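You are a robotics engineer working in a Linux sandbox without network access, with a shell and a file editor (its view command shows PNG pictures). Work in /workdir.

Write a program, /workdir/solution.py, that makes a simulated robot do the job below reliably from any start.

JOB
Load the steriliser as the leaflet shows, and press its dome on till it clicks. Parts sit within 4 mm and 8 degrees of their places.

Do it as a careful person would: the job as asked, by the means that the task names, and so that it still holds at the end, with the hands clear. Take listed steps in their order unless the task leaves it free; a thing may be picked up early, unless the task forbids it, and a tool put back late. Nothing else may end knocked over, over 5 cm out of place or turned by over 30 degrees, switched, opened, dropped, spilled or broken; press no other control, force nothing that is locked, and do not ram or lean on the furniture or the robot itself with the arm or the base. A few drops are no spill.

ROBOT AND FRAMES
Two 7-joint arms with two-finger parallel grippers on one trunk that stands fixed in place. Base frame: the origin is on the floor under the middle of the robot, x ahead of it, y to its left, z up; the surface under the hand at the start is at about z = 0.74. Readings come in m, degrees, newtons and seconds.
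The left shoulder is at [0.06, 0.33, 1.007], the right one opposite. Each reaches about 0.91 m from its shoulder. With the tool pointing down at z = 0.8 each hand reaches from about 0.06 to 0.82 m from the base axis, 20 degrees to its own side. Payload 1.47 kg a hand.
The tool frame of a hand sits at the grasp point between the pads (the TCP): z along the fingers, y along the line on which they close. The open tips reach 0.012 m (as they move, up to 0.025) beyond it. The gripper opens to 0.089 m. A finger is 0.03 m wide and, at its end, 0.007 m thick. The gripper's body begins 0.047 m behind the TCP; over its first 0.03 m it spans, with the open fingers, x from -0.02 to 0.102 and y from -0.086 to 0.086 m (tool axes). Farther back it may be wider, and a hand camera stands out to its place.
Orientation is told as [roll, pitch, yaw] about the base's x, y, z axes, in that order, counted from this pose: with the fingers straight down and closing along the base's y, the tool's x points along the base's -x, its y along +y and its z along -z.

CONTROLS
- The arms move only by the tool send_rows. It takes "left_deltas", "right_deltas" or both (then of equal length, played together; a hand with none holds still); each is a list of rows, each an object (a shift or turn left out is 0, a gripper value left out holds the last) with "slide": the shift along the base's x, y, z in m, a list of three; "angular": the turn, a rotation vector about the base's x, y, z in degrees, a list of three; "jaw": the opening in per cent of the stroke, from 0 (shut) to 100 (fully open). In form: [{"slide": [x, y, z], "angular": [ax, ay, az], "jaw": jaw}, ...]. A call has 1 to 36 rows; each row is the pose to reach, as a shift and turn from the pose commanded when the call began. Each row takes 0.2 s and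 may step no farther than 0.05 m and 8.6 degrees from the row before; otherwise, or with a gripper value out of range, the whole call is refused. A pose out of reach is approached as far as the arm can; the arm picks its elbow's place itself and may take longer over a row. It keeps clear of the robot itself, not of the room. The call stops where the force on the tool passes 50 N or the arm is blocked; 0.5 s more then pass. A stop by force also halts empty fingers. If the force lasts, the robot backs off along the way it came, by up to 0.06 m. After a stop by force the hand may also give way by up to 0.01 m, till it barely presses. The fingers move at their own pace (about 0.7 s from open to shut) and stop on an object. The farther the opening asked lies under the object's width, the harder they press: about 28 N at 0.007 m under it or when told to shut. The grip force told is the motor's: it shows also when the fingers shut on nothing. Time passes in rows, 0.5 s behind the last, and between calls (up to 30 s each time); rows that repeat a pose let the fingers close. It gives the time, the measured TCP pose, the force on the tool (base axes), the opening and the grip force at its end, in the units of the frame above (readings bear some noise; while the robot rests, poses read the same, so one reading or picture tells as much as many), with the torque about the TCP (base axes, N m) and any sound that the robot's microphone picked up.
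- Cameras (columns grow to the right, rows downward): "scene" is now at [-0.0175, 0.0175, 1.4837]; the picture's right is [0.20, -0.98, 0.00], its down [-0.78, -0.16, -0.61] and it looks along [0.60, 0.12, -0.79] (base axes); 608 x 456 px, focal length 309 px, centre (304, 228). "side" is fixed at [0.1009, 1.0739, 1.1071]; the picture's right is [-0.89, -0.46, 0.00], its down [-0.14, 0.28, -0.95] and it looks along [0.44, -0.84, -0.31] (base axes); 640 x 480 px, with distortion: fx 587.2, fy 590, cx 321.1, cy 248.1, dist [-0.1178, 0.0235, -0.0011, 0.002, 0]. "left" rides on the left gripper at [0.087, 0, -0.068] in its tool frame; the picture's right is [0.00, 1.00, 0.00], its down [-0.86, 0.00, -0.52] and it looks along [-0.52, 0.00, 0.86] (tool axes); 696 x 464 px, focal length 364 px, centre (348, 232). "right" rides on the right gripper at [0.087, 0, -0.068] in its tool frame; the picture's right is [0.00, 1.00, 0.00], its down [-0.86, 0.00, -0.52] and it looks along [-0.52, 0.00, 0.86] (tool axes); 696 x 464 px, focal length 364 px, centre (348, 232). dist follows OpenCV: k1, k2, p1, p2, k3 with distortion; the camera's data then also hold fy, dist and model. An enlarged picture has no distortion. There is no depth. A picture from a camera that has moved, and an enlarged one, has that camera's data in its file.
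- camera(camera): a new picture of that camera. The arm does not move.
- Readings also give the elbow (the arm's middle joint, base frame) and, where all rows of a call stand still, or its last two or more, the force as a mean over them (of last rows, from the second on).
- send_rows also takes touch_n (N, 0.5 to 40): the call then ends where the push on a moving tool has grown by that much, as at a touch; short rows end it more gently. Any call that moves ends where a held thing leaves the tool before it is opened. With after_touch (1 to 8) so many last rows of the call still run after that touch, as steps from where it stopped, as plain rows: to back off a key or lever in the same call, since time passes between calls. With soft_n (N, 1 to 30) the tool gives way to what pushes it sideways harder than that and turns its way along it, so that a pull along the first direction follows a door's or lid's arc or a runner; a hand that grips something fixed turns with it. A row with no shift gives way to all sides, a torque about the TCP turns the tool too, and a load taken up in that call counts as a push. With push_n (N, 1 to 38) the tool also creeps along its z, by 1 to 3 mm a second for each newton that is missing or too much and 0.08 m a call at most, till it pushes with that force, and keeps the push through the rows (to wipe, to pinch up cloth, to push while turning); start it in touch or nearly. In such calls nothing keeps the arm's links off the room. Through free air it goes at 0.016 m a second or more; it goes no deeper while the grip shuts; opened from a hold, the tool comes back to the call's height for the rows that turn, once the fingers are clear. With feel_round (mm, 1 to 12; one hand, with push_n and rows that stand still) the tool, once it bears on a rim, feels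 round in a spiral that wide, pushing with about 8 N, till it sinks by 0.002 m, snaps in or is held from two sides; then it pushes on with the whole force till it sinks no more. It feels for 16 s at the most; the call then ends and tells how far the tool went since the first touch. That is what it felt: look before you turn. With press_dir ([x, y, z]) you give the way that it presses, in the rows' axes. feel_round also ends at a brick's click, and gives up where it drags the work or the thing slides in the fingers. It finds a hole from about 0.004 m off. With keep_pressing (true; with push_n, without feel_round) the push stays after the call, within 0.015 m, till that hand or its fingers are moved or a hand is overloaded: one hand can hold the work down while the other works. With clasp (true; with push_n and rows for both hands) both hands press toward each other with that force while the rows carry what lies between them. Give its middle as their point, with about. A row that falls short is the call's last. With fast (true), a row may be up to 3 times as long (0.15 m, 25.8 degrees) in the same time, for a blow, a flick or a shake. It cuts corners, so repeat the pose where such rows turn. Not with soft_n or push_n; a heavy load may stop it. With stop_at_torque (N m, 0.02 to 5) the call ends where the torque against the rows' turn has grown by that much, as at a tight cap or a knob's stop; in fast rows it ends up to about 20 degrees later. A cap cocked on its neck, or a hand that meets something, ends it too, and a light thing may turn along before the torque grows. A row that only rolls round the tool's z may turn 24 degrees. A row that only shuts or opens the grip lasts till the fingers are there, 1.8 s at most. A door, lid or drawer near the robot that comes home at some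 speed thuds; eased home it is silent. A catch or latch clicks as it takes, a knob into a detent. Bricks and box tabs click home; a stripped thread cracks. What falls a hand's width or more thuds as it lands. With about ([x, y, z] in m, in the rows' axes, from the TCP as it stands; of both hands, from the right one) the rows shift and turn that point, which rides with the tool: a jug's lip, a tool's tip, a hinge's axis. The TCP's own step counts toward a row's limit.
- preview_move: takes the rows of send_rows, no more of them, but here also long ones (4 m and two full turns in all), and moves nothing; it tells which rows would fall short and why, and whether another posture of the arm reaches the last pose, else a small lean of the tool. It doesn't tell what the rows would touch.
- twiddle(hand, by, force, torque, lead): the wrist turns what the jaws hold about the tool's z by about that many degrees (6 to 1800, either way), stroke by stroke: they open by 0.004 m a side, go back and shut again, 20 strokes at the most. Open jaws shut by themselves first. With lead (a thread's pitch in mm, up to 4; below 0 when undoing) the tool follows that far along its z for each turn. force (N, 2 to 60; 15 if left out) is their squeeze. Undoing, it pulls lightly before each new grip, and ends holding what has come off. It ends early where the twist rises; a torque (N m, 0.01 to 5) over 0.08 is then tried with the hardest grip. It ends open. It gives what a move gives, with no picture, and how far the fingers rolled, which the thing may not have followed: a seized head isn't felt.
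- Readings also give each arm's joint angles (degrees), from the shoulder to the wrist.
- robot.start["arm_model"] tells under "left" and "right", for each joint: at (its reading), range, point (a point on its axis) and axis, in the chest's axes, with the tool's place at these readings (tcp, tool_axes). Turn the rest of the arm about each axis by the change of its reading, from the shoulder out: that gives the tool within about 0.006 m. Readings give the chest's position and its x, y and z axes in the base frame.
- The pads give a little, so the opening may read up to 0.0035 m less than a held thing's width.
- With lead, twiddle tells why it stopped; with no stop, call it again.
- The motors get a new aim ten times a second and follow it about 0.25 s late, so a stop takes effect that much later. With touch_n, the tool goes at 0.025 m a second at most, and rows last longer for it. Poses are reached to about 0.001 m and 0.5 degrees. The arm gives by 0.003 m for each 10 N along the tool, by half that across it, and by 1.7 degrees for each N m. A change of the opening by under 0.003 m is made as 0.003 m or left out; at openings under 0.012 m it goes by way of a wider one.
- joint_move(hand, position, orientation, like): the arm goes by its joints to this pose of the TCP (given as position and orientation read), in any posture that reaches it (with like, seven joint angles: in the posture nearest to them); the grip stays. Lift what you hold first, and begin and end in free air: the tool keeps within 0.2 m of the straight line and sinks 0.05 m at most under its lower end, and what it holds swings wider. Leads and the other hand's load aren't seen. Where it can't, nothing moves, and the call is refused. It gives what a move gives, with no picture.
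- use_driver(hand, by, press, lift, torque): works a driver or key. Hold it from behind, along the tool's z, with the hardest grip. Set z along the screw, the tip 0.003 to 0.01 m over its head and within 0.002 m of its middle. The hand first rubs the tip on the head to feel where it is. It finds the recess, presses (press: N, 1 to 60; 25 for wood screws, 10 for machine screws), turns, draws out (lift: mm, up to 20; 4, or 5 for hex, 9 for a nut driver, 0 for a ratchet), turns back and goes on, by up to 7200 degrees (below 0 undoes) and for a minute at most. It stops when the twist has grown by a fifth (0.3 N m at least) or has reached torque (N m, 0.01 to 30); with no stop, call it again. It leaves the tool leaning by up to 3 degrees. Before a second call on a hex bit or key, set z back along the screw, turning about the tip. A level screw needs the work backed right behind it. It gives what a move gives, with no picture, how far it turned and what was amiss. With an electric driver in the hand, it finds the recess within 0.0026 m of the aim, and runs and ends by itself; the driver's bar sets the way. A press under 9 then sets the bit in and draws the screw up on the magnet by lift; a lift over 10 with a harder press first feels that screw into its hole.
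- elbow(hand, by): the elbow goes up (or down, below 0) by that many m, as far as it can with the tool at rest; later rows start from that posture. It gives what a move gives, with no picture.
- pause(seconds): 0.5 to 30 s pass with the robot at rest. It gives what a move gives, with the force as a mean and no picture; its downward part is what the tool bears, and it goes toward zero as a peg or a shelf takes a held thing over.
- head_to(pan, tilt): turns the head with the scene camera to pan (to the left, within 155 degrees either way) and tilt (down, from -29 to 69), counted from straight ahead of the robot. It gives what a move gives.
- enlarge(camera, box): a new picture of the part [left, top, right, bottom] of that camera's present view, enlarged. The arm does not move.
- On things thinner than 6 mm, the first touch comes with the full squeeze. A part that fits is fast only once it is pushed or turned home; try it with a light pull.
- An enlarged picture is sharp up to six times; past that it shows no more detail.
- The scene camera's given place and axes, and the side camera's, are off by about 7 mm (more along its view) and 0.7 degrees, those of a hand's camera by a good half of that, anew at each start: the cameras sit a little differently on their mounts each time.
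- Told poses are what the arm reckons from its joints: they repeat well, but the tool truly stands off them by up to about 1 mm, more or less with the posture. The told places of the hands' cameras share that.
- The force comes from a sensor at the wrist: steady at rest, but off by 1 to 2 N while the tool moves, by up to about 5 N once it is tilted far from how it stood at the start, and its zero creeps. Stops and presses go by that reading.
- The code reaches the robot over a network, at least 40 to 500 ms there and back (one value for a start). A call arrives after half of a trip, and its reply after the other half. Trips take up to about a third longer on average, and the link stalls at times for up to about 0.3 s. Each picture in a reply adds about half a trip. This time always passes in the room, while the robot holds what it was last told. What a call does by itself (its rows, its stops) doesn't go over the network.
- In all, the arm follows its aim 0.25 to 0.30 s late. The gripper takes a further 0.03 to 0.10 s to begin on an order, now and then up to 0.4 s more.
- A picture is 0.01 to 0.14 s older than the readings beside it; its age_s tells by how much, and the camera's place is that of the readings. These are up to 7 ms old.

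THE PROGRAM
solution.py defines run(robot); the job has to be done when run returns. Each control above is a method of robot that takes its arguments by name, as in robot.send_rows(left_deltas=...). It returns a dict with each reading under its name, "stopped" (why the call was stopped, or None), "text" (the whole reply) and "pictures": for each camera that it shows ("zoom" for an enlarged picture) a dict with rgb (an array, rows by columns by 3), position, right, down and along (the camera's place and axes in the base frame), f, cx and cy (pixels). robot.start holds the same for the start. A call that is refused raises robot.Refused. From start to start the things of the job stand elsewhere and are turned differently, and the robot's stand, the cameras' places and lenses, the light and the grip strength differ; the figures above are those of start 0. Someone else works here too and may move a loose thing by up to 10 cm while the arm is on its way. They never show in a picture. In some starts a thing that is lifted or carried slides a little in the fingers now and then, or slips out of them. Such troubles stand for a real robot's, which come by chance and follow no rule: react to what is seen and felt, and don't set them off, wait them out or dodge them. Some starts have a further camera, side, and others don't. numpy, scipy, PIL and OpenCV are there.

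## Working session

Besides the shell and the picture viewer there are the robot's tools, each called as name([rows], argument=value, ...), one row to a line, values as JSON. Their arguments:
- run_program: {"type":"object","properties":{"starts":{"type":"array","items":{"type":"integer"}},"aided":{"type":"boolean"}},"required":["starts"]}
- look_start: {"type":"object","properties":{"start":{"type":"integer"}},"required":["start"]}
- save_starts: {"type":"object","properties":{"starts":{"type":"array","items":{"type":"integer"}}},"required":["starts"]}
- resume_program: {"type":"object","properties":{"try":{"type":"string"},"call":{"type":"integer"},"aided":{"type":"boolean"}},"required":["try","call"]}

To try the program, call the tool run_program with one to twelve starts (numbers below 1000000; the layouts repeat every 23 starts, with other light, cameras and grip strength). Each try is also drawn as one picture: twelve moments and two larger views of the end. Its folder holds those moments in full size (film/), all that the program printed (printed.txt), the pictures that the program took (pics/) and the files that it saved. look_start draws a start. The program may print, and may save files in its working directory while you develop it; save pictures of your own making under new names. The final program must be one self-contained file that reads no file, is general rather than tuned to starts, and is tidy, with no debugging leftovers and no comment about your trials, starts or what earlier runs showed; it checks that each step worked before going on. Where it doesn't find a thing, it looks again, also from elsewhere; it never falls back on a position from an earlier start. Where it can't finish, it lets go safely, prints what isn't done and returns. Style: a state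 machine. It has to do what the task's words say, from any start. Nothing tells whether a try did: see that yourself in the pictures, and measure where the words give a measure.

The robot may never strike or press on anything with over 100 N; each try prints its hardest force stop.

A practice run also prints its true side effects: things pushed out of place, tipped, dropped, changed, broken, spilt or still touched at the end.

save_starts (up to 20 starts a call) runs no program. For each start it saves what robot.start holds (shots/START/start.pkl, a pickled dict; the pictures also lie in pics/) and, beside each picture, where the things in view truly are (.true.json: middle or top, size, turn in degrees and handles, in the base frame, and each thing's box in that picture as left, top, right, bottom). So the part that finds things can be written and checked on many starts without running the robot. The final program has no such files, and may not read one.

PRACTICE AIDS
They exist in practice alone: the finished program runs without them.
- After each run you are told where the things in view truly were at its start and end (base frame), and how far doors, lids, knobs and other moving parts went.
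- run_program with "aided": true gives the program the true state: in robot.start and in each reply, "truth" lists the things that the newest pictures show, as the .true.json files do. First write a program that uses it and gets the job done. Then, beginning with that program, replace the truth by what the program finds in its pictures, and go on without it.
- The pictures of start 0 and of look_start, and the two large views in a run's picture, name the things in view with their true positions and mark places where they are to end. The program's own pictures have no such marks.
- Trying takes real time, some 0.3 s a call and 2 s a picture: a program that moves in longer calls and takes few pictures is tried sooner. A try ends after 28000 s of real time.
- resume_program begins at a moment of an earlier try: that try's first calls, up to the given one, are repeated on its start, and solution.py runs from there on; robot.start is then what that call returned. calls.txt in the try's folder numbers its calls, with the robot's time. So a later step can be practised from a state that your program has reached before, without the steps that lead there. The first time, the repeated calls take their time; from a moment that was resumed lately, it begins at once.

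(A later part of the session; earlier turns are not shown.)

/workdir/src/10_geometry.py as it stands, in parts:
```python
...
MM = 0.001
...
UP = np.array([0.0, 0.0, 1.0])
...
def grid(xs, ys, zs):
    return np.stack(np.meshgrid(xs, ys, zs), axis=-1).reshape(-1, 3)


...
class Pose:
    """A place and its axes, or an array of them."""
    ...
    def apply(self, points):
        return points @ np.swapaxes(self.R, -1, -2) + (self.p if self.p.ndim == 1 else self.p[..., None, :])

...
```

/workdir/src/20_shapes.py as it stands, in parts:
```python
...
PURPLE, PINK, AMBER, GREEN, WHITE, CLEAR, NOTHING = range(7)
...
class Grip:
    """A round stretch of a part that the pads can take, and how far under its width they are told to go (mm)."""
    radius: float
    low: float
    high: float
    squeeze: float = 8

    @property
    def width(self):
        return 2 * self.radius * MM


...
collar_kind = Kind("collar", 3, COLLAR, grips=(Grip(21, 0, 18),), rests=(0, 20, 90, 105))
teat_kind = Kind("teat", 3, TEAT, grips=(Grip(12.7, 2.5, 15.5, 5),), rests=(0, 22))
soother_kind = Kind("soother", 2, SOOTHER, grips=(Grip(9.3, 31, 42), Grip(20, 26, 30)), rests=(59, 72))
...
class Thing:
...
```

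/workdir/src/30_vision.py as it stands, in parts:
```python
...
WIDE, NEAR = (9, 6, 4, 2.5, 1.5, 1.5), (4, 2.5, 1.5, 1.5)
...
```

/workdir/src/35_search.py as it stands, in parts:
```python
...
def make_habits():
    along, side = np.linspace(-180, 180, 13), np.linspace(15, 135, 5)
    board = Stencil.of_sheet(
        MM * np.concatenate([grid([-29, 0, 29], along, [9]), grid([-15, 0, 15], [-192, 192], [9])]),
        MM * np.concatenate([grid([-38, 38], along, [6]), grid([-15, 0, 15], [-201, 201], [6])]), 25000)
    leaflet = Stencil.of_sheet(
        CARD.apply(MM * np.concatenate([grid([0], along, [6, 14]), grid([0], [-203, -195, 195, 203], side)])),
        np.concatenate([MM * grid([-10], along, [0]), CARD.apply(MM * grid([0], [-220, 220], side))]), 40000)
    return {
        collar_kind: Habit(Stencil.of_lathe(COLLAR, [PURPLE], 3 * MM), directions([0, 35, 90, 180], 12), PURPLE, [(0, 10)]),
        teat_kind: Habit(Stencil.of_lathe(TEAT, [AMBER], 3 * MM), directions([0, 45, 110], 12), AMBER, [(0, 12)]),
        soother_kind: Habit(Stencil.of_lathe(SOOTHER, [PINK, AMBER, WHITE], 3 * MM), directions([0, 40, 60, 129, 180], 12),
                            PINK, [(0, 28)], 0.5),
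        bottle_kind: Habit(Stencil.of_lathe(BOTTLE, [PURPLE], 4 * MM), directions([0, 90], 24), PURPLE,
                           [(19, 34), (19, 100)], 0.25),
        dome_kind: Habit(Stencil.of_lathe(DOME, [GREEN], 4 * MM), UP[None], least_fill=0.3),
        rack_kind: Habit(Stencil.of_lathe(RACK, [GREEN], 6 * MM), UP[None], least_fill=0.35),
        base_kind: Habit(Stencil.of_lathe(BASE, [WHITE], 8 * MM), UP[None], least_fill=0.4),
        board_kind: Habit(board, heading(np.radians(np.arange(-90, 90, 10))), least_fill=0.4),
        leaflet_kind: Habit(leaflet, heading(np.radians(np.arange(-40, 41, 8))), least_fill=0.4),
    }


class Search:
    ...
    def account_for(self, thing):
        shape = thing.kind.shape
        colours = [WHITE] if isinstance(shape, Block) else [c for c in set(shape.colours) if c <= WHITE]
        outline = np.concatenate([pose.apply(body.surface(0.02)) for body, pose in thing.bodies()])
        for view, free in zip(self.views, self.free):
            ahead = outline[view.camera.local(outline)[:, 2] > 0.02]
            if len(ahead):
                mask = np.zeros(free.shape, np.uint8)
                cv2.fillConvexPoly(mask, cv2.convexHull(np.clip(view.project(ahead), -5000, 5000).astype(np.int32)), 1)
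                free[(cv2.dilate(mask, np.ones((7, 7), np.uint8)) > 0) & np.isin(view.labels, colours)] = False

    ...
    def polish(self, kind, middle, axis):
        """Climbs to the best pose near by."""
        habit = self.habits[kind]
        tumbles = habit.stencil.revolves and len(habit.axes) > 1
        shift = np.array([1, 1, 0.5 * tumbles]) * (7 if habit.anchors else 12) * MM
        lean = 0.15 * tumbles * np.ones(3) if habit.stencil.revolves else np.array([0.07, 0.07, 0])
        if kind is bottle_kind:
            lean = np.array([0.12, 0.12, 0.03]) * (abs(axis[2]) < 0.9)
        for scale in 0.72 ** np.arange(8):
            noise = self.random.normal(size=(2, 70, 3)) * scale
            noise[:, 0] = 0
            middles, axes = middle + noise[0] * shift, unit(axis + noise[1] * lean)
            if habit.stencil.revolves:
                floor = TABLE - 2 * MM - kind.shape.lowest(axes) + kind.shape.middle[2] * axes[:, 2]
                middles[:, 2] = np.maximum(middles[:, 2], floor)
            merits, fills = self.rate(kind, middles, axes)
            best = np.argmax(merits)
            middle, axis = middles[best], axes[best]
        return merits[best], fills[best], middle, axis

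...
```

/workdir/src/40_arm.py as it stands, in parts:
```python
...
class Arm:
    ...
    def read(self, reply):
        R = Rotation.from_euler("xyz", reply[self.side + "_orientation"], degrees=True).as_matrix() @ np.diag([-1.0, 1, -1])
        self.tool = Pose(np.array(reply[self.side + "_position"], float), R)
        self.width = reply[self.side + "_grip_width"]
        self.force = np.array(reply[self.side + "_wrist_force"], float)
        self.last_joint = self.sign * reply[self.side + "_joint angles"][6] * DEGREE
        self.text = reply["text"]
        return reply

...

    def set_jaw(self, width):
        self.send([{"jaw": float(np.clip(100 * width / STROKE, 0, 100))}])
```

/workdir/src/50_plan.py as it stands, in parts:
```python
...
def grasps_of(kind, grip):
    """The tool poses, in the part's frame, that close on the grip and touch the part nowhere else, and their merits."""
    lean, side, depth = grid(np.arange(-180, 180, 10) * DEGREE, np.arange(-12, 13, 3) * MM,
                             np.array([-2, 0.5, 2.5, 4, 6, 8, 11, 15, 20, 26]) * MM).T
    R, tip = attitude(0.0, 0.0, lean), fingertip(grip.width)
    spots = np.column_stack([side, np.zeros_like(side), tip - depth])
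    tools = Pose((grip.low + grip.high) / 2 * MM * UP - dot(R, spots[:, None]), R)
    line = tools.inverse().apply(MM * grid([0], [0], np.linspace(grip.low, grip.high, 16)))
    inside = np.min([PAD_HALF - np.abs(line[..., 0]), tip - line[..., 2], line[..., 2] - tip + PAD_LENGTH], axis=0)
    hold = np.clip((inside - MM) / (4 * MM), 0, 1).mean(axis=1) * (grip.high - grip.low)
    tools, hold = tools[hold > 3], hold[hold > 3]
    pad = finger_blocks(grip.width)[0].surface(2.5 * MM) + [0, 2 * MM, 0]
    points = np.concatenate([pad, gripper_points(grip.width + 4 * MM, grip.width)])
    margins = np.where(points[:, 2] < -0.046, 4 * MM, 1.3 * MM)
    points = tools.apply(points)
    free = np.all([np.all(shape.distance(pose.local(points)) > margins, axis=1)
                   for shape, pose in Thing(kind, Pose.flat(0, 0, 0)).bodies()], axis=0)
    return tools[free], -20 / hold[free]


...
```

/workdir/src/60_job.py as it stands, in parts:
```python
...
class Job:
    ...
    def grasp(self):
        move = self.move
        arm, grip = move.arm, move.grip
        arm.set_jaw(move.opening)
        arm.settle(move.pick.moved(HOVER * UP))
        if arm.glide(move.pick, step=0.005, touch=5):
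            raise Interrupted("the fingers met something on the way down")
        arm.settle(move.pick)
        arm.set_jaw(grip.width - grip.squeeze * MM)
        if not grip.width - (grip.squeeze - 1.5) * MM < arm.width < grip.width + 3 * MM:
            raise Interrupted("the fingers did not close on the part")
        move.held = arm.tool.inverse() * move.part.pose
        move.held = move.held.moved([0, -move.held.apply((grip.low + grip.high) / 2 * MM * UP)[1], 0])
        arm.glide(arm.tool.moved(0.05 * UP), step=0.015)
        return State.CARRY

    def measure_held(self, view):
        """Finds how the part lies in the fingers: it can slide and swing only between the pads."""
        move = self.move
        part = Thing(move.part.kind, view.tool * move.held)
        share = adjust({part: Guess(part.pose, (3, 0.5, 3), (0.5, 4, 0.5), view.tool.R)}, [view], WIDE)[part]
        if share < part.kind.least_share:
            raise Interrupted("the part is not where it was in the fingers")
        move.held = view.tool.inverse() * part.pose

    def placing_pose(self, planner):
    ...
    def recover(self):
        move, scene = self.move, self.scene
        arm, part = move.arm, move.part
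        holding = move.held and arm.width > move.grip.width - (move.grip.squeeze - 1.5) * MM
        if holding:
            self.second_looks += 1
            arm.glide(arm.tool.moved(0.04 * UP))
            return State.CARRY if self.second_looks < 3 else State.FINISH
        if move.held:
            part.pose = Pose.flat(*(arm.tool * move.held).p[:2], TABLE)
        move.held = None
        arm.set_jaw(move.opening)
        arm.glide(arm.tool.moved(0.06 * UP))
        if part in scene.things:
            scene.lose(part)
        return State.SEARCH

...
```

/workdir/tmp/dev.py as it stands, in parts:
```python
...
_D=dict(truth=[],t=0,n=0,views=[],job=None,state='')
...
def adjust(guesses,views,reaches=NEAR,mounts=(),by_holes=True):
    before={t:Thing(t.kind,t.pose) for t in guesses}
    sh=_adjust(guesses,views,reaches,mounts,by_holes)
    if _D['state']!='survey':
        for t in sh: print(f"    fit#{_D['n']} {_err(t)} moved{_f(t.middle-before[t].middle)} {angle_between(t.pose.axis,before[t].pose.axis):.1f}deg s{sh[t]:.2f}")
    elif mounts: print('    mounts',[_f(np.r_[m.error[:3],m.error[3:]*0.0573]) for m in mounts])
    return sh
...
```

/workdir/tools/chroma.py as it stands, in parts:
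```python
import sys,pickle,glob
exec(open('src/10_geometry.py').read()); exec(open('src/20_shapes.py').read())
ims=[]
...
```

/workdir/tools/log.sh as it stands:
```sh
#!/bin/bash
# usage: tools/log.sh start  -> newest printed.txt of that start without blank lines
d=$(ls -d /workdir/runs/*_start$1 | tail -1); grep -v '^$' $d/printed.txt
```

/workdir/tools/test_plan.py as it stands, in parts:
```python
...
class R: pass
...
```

```bash
cd /workdir && python3 - <<'EOF'
p='src/35_search.py'; s=open(p).read()
s=s.replace('''        MM * np.concatenate([grid([-29, 0, 29], along, [9]), grid([-15, 0, 15], [-192, 192], [9])]),
        MM * np.concatenate([grid([-38, 38], along, [6]), grid([-15, 0, 15], [-201, 201], [6])]), 25000)''','''        MM * np.concatenate([grid([-28, 28], along, [9]), grid([-18, -6, 6, 18], [-191, -186, 186, 191], [9])]),
        MM * np.concatenate([grid([-38, 38], along, [6]), grid([-18, -6, 6, 18], [-210, -201, 201, 210], [6])]), 25000)''')
s=s.replace('''        colours = [WHITE] if isinstance(shape, Block) else [c for c in set(shape.colours) if c <= WHITE]
''','''        colours = [WHITE, *shape.colours] if isinstance(shape, Lathe) else [PURPLE, PINK, AMBER, GREEN, WHITE]
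''')
s=s.replace('''(7 if habit.anchors else 12) * MM''','''(7 if habit.anchors else 12 if habit.stencil.revolves else 25) * MM''')
s=s.replace("for scale in 0.72 ** np.arange(8):","for scale in 0.72 ** np.arange(8 if habit.anchors else 11):")
open(p,'w').write(s)
p='src/50_plan.py'; s=open(p).read()
s=s.replace('''    tools, hold = tools[hold > 3], hold[hold > 3]
''','''    tools, merits = tools[hold > 3], -20 / hold[hold > 3] - (side[hold > 3] / (18 * MM)) ** 2
''')
s=s.replace("return tools[free], -20 / hold[free]","return tools[free], merits[free]")
open(p,'w').write(s)
p='src/20_shapes.py'; s=open(p).read()
s=s.replace('''    """A round stretch of a part that the pads can take, and how far under its width they are told to go (mm)."""
    radius: float
    low: float
    high: float
    squeeze: float = 8

    @property
    def width(self):
        return 2 * self.radius * MM
''','''    """A round stretch of a part that the pads can take, in mm."""
    radius: float
    low: float
    high: float
    soft: bool = False

    @property
    def width(self):
        return 2 * self.radius * MM

    @property
    def middle(self):
        return (self.low + self.high) / 2 * MM * UP

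    @property
    def squeezed(self):
        """The opening to ask for."""
        return self.width - (4.5 if self.soft else 8) * MM
''')
s=s.replace("Grip(12.7, 2.5, 15.5, 5)","Grip(12.7, 2.5, 15.5, soft=True)")
open(p,'w').write(s)
p='src/50_plan.py'; s=open(p).read()
s=s.replace("Pose((grip.low + grip.high) / 2 * MM * UP - dot","Pose(grip.middle - dot")
open(p,'w').write(s)
p='src/40_arm.py'; s=open(p).read()
s=s.replace('''        self.force = np''','''        self.grip_force = reply[self.side + "_gripper_force"]
        self.force = np''')
s=s.replace('''    def set_jaw(self, width):''','''    def holds(self, grip):
        return self.grip_force > (1.5 if grip.soft else 10) and self.width < grip.width + 3 * MM

    def set_jaw(self, width):''')
open(p,'w').write(s)
p='src/60_job.py'; s=open(p).read()
s=s.replace('''        arm.set_jaw(grip.width - grip.squeeze * MM)
        if not grip.width - (grip.squeeze - 1.5) * MM < arm.width < grip.width + 3 * MM:
''','''        arm.set_jaw(grip.squeezed)
        if not arm.holds(grip):
''')
s=s.replace("move.held.apply((grip.low + grip.high) / 2 * MM * UP)[1]","move.held.apply(grip.middle)[1]")
s=s.replace("holding = move.held and arm.width > move.grip.width - (move.grip.squeeze - 1.5) * MM","holding = move.held and arm.holds(move.grip)")
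s=s.replace('''        part = Thing(move.part.kind, view.tool * move.held)
''','''        part = Thing(move.part.kind, view.tool * move.held)
        if move.grip.soft:
            across, flattening = move.held.R[1], 1 - move.arm.width / move.grip.width
            bulge = np.cross(across, UP)
            part.squash = np.eye(3) - flattening * (np.outer(across, across) - 0.3 * np.outer(bulge, bulge))
''')
open(p,'w').write(s)
p='tmp/dev.py'; s=open(p).read()
s=s.replace('''    if _D['state']!='survey':
        for t in sh''','''    if _D['state']!='survey' and not (_D['state']=='search' and reaches is NEAR):
        for t in sh''')
open(p,'w').write(s)
EOF
./build.sh tmp/dev.py; python3 tools/test_survey.py 1 2 6 9 12 | grep -o "^   1[0-9]\|board.*\|leaflet.*" | tr '\n' ' '
```

```text
   16 board [-0.9 -0.8 0.0] y0.1; leaflet [-4.9 2.2 0.0] y-0.4    16 board [-0.7 1.1 0.0] y0.3; leaflet [1.052 0.143 0.742] y4    16 board [1.3 1.2 0.0] y-0.1; leaflet [1.006 0.162 0.742] y-13    16 board [0.2 1.0 0.0] y-0.1; leaflet [-1.8 -1.8 0.0] y-0.1    16 board [2.3 0.8 0.0] y-0.0; leaflet [0.959 0.162 0.742] y-2 
```

run_program(starts=[0,1], aided=true)

```text
start 0: the program did not end by itself; ended at 37219 s after 29850 calls; force stops 0; side effects: none; picture: runs/011_start0/film.png
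truly, at the start (base frame, m): steriliser base middle [0.634, 0.176, 0.761], turned 57.0 degrees; peg rack middle [0.652, 0.513, 0.779], turned -158.0 degrees; upturned bottle middle [0.414, 0.637, 0.765], turned -180.0 degrees; bottle collar middle [0.35, 0.238, 0.75], turned 72.0 degrees; latex teat middle [0.459, -0.075, 0.759], turned -162.0 degrees; upturned bottle middle [0.425, 0.428, 0.806], turned -65.0 degrees; bottle collar middle [0.4, 0.033, 0.75], turned 27.0 degrees; latex teat middle [0.366, -0.238, 0.759], turned -18.0 degrees; upturned bottle middle [0.37, 0.337, 0.796], turned -156.0 degrees; bottle collar middle [0.443, -0.245, 0.75], turned -83.0 degrees; latex teat middle [0.479, -0.381, 0.759], turned -117.0 degrees; soother middle [0.425, 0.264, 0.776], turned -90.0 degrees; soother middle [0.492, 0.065, 0.754], turned -97.0 degrees; steriliser dome middle [0.646, -0.201, 0.819], turned 85.0 degrees; draining board middle [0.425, 0.35, 0.76], turned -90.0 degrees
truly, at the end (base frame, m): steriliser base middle [0.634, 0.176, 0.761], turned 57.0 degrees; peg rack middle [0.634, 0.175, 0.797], turned 157.0 degrees; upturned bottle middle [0.414, 0.637, 0.765], turned -180.0 degrees; bottle collar middle [0.659, 0.11, 0.772], turned 81.0 degrees; latex teat middle [0.662, 0.239, 0.801], turned -119.0 degrees; upturned bottle middle [0.425, 0.428, 0.806], turned -65.0 degrees; bottle collar middle [0.66, 0.239, 0.772], turned 7.0 degrees; latex teat middle [0.66, 0.109, 0.801], turned -18.0 degrees; upturned bottle middle [0.37, 0.337, 0.796], turned -156.0 degrees; bottle collar middle [0.569, 0.148, 0.772], turned -50.0 degrees; latex teat middle [0.568, 0.149, 0.801], turned -75.0 degrees; soother middle [0.698, 0.2, 0.788], turned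 -97.0 degrees; soother middle [0.492, 0.065, 0.754], turned -97.0 degrees; steriliser dome middle [0.646, -0.201, 0.819], turned 85.0 degrees; draining board middle [0.425, 0.35, 0.76], turned -90.0 degrees
0 t36924
SEARCH #29612 t36926
search interrupted: the arm does not reach its pose
RECOVER #29619 t36935
SEARCH #29621 t36937
search interrupted: the arm does not reach its pose
RECOVER #29628 t36946
SEARCH #29630 t36948
search interrupted: the arm does not reach its pose
RECOVER #29637 t36958
SEARCH #29639 t36960
search interrupted: the arm does not reach its pose
RECOVER #29646 t36969
SEARCH #29648 t36971
search interrupted: the arm does not reach its pose
RECOVER #29655 t36980
SEARCH #29657 t36982
search interrupted: the arm does not reach its pose
RECOVER #29664 t36991
SEARCH #29666 t36993
search interrupted: the arm does not reach its pose
RECOVER #29673 t37002
SEARCH #29675 t37004
search interrupted: the arm does not reach its pose
RECOVER #29682 t37014
SEARCH #29684 t37016
search interrupted: the arm does not reach its pose
RECOVER #29691 t37025
SEARCH #29693 t37026
search interrupted: the arm does not reach its pose
RECOVER #29700 t37035
SEARCH #29702 t37037
search interrupted: the arm does not reach its pose
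RECOVER #29709 t37046
SEARCH #29711 t37049
search interrupted: the arm does not reach its pose
RECOVER #29718 t37057
SEARCH #29720 t37059
search interrupted: the arm does not reach its pose
RECOVER #29727 t37068
SEARCH #29729 t37070
search interrupted: the arm does not reach its pose
RECOVER #29736 t37079
SEARCH #29738 t37081
search interrupted: the arm does not reach its pose
RECOVER #29745 t37090
SEARCH #29747 t37092
search interrupted: the arm does not reach its pose
RECOVER #29754 t37101
SEARCH #29756 t37103
search interrupted: the arm does not reach its pose
RECOVER #29763 t37112
SEARCH #29765 t37114
search interrupted: the arm does not reach its pose
RECOVER #29772 t37123
SEARCH #29774 t37125
search interrupted: the arm does not reach its pose
RECOVER #29781 t37134
SEARCH #29783 t37136
search interrupted: the arm does not reach its pose
RECOVER #29790 t37145
SEARCH #29792 t37147
search interrupted: the arm does not reach its pose
RECOVER #29799 t37156
SEARCH #29801 t37158
search interrupted: the arm does not reach its pose
RECOVER #29808 t37167
SEARCH #29810 t37170
search interrupted: the arm does not reach its pose
RECOVER #29817 t37178
SEARCH #29819 t37180
search interrupted: the arm does not reach its pose
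RECOVER #29826 t37189
SEARCH #29828 t37191
search interrupted: the arm does not reach its pose
RECOVER #29835 t37200
SEARCH #29837 t37202
search interrupted: the arm does not reach its pose
RECOVER #29844 t37210
SEARCH #29846 t37212

start 1: the program ran to its end; ended at 685 s after 331 calls; force stops 0; side effects: none; picture: runs/011_start1/film.png
truly, at the start (base frame, m): steriliser base middle [0.639, 0.047, 0.761], turned -81.0 degrees; peg rack middle [0.649, 0.346, 0.779], turned 1.0 degrees; upturned bottle middle [0.545, 0.497, 0.796], turned -8.0 degrees; bottle collar middle [0.437, -0.076, 0.75], turned -161.0 degrees; latex teat middle [0.496, -0.425, 0.759], turned -51.0 degrees; upturned bottle middle [0.334, 0.292, 0.796], turned 74.0 degrees; bottle collar middle [0.362, -0.093, 0.75], turned -132.0 degrees; latex teat middle [0.503, -0.489, 0.759], turned 149.0 degrees; upturned bottle middle [0.398, 0.01, 0.796], turned -55.0 degrees; bottle collar middle [0.47, -0.279, 0.75], turned 39.0 degrees; latex teat middle [0.494, -0.157, 0.759], turned 99.0 degrees; soother middle [0.465, 0.237, 0.759], turned -40.0 degrees; soother middle [0.468, 0.357, 0.759], turned -98.0 degrees; steriliser dome middle [0.68, -0.255, 0.819], turned -104.0 degrees; draining board middle [0.425, 0.25, 0.76], turned -90.0 degrees
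truly, at the end (base frame, m): steriliser base middle [0.639, 0.047, 0.761], turned -81.0 degrees; peg rack middle [0.64, 0.048, 0.797], turned -18.0 degrees; upturned bottle middle [0.662, 0.113, 0.818], turned -44.0 degrees; bottle collar middle [0.618, -0.019, 0.772], turned -137.0 degrees; latex teat middle [0.608, 0.11, 0.801], turned 6.0 degrees; upturned bottle middle [0.574, 0.069, 0.818], turned 57.0 degrees; bottle collar middle [0.702, 0.08, 0.772], turned -52.0 degrees; latex teat middle [0.619, -0.019, 0.801], turned -140.0 degrees; upturned bottle middle [0.707, 0.026, 0.818], turned -33.0 degrees; bottle collar middle [0.607, 0.109, 0.772], turned 76.0 degrees; latex teat middle [0.702, 0.079, 0.801], turned 90.0 degrees; soother middle [0.67, -0.014, 0.788], turned -178.0 degrees; soother middle [0.578, 0.016, 0.788], turned -141.0 degrees; steriliser dome middle [0.639, 0.047, 0.849], turned -77.0 degrees; draining board middle [0.425, 0.25, 0.76], turned -90.0 degrees
```

```bash
cd /workdir; tools/log.sh 0 | grep -v "^SEARCH\|^APPROACH\|^GRASP\|^CARRY\|^SET_DOWN\|^CHECK\|^PLAN" | cut -c1-200 | sed -n '42,170p'
```

```text
    fit#113 teat e[0.0 0.5 0.8] T1/0 moved[-0.9 -1.5 0.9] 0.8deg s0.80
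    fit#115 teat e[-0.3 0.3 0.9] T1/1 moved[-0.3 1.1 -0.1] 1.6deg s0.96
    fit#115 rack e[0.4 -0.3 0.4] T0/0 y-0.5 moved[-0.1 -0.0 0.3] 0.1deg s0.93
      #118 l n5 jaw-1 p[0.662, 0.239, 0.8121] w0.0249 g11.6 F[0.5, 0.2, 0.8] stopped in row 5 (left hand): TOUCH
    set [ 0.0007 -0.0005  0.001 ]
    fit#122 teat e[0.3 -0.7 1.0] T0/0 moved[0.3 -0.2 0.2] 0.1deg s0.81
    left teat at [ 0.366 -0.239  0.76 ] T0 -> [0.659 0.11  0.782] T0 merit -8.3 grip r12.7 open 38 att [-48.   0.   0.] cpu1.1
    fit#125 teat e[0.5 0.4 0.7] T0/0 moved[0.8 1.1 -0.0] 0.1deg s0.93
      #131 l n1 jaw24 p[0.3647, -0.2353, 0.7706] w0.022 g4.1 F[0.6, -0.2, 0.5] 
    fit#133 teat e[0.4 0.3 0.8] T0/0 moved[-0.4 -0.3 0.5] 0.5deg s0.94
    fit#135 teat e[0.2 0.1 0.6] T1/1 moved[0.2 0.5 -0.7] 1.0deg s0.71
    fit#135 rack e[0.7 -0.1 0.3] T0/0 y-0.4 moved[0.2 0.2 -0.2] 0.1deg s0.62
    set [ 0.0008 -0.0002  0.0005]
    fit#143 teat e[0.0 0.2 0.5] T0/0 moved[-0.2 -0.5 0.2] 0.1deg s0.99
    right teat at [ 0.479 -0.382  0.76 ] T0 -> [0.569 0.149 0.782] T0 merit -9.4 grip r12.7 open 38 att [ 8.  0. 10.] cpu0.4
    fit#147 teat e[0.1 -0.5 0.9] T0/0 moved[0.4 0.3 -0.2] 0.1deg s1.00
      #154 r n1 jaw24 p[0.478, -0.3823, 0.7716] w0.0224 g4.1 F[0.1, -0.1, -0.2] 
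    fit#156 teat e[-1.1 -0.2 -0.6] T0/0 moved[-0.7 -0.1 -1.5] 0.3deg s0.72
    fit#158 teat e[-1.6 -1.9 -1.5] T0/1 moved[-0.2 -0.4 0.5] 0.4deg s0.48
    fit#158 rack e[-1.0 -0.7 -0.9] T0/0 y-0.4 moved[-0.7 -0.6 -1.2] 0.1deg s0.85
      #162 r n10 jaw-1 p[0.5679, 0.1489, 0.8178] w0.0253 g13.4 F[-0.1, 0.0, -0.2] stopped in row 10 (right hand): TOUCH
set_down interrupted: the part met something on the way down
RECOVER #162 t306
    fit#164 teat e[-0.7 -0.9 -1.1] T1/2 moved[0.1 0.4 0.0] 0.2deg s0.56
    fit#166 teat e[-0.5 -1.2 -1.3] T1/2 moved[-0.1 -0.0 -0.1] 0.6deg s0.51
    fit#166 rack e[-1.3 -0.8 -1.0] T0/0 y-0.4 moved[-0.3 -0.1 -0.1] 0.1deg s0.85
    set [-0.0001  0.0002  0.    ]
    fit#175 teat e[-0.4 -1.3 -1.6] T0/0 moved[0.1 -1.0 -0.2] 0.1deg s0.98
    left soother at [0.424 0.264 0.777] T0 -> [0.698 0.2   0.767] T0 merit -9.5 grip r9.3 open 32 att [-3.  0. -0.] cpu2.6
    fit#179 soother e[-0.5 -0.4 0.8] T0/0 moved[0.1 0.0 -0.3] 0.0deg s0.91
      #187 l n1 jaw12 p[0.4213, 0.2639, 0.8132] w0.0188 g27.4 F[0.6, 0.2, 0.4] 
    fit#189 soother e[-0.7 -0.0 0.6] T1/0 moved[0.6 -0.4 0.3] 0.6deg s0.90
    fit#191 soother e[-0.2 0.5 1.1] T0/1 moved[-0.2 0.3 -0.1] 0.2deg s0.94
    fit#191 rack e[-0.7 0.2 -0.2] T0/0 y-0.4 moved[0.6 1.0 0.8] 0.0deg s0.60
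    set [-0.0001 -0.0007 -0.0011]
    fit#200 soother e[0.4 -0.2 1.5] T0/0 moved[0.1 -0.2 -0.1] 0.0deg s0.99
    left soother at [0.491 0.064 0.755] T59 -> [0.608 0.24  0.768] T0 merit -10.7 grip r9.3 open 51 att [-45.   0.  59.] cpu0.5
    fit#203 soother e[0.5 0.0 0.7] T59/59 moved[1.3 0.9 0.1] 0.2deg s0.97
      #207 l n15 jaw-1 p[0.4718, 0.0862, 0.7792] w0.0507 g0.0 F[0.4, 0.1, 0.5] stopped in row 15 (left hand): the arm was blocked; the commanded pose is now the measured one
grasp interrupted: stopped in row 15 (left hand): the arm was blocked; the commanded pose is now the measured one
RECOVER #207 t371
search interrupted: the arm does not reach its pose
RECOVER #216 t385
search interrupted: the arm does not reach its pose
RECOVER #225 t396
search interrupted: the arm does not reach its pose
RECOVER #234 t407
search interrupted: the arm does not reach its pose
RECOVER #243 t418
search interrupted: the arm does not reach its pose
RECOVER #252 t429
search interrupted: the arm does not reach its pose
RECOVER #261 t440
search interrupted: the arm does not reach its pose
RECOVER #270 t451
search interrupted: the arm does not reach its pose
RECOVER #279 t462
search interrupted: the arm does not reach its pose
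RECOVER #288 t474
search interrupted: the arm does not reach its pose
RECOVER #297 t485
search interrupted: the arm does not reach its pose
RECOVER #306 t496
search interrupted: the arm does not reach its pose
RECOVER #315 t507
search interrupted: the arm does not reach its pose
RECOVER #324 t518
search interrupted: the arm does not reach its pose
RECOVER #333 t530
search interrupted: the arm does not reach its pose
RECOVER #342 t541
search interrupted: the arm does not reach its pose
RECOVER #351 t552
search interrupted: the arm does not reach its pose
RECOVER #360 t563
search interrupted: the arm does not reach its pose
RECOVER #369 t574
search interrupted: the arm does not reach its pose
RECOVER #378 t585
search interrupted: the arm does not reach its pose
RECOVER #387 t596
search interrupted: the arm does not reach its pose
RECOVER #396 t608
search interrupted: the arm does not reach its pose
RECOVER #405 t619
search interrupted: the arm does not reach its pose
RECOVER #414 t630
search interrupted: the arm does not reach its pose
RECOVER #423 t641
search interrupted: the arm does not reach its pose
RECOVER #432 t651
search interrupted: the arm does not reach its pose
RECOVER #441 t662
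search interrupted: the arm does not reach its pose
RECOVER #450 t674
search interrupted: the arm does not reach its pose
RECOVER #459 t685
search interrupted: the arm does not reach its pose
RECOVER #468 t696
search interrupted: the arm does not reach its pose
RECOVER #477 t707
search interrupted: the arm does not reach its pose
RECOVER #486 t718
search interrupted: the arm does not reach its pose
RECOVER #495 t730
search interrupted: the arm does not reach its pose
RECOVER #504 t740
search interrupted: the arm does not reach its pose
RECOVER #513 t752
search interrupted: the arm does not reach its pose
RECOVER #522 t762
search interrupted: the arm does not reach its pose
RECOVER #531 t774
search interrupted: the arm does not reach its pose
RECOVER #540 t785
search interrupted: the arm does not reach its pose
RECOVER #549 t796
search interrupted: the arm does not reach its pose
RECOVER #558 t808
search interrupted: the arm does not reach its pose
RECOVER #567 t819
search interrupted: the arm does not reach its pose
RECOVER #576 t830
search interrupted: the arm does not reach its pose
RECOVER #585 t843
search interrupted: the arm does not reach its pose
RECOVER #594 t854
search interrupted: the arm does not reach its pose
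RECOVER #603 t865
```

```bash
cd /workdir && ls && wc -l src/*.py tmp/dev.py && cat build.sh
```

```text
build.sh
explib.py
pics
runs
shots
solution.py
src
start0
tmp
tools
  131 src/10_geometry.py
  219 src/20_shapes.py
   37 src/25_gripper.py
  295 src/30_vision.py
  229 src/35_search.py
  181 src/40_arm.py
  103 src/50_plan.py
  395 src/60_job.py
   53 tmp/dev.py
 1643 total
#!/bin/bash
cd /workdir; out=solution.py; : > $out
for f in src/[0-9]*.py "$@"; do cat $f >> $out; printf '\n\n' >> $out; done
python3 - <<'PY'
s=open('/workdir/solution.py').read().rstrip('\n')+'\n'; open('/workdir/solution.py','w').write(s); compile(s,'solution.py','exec')
PY
```

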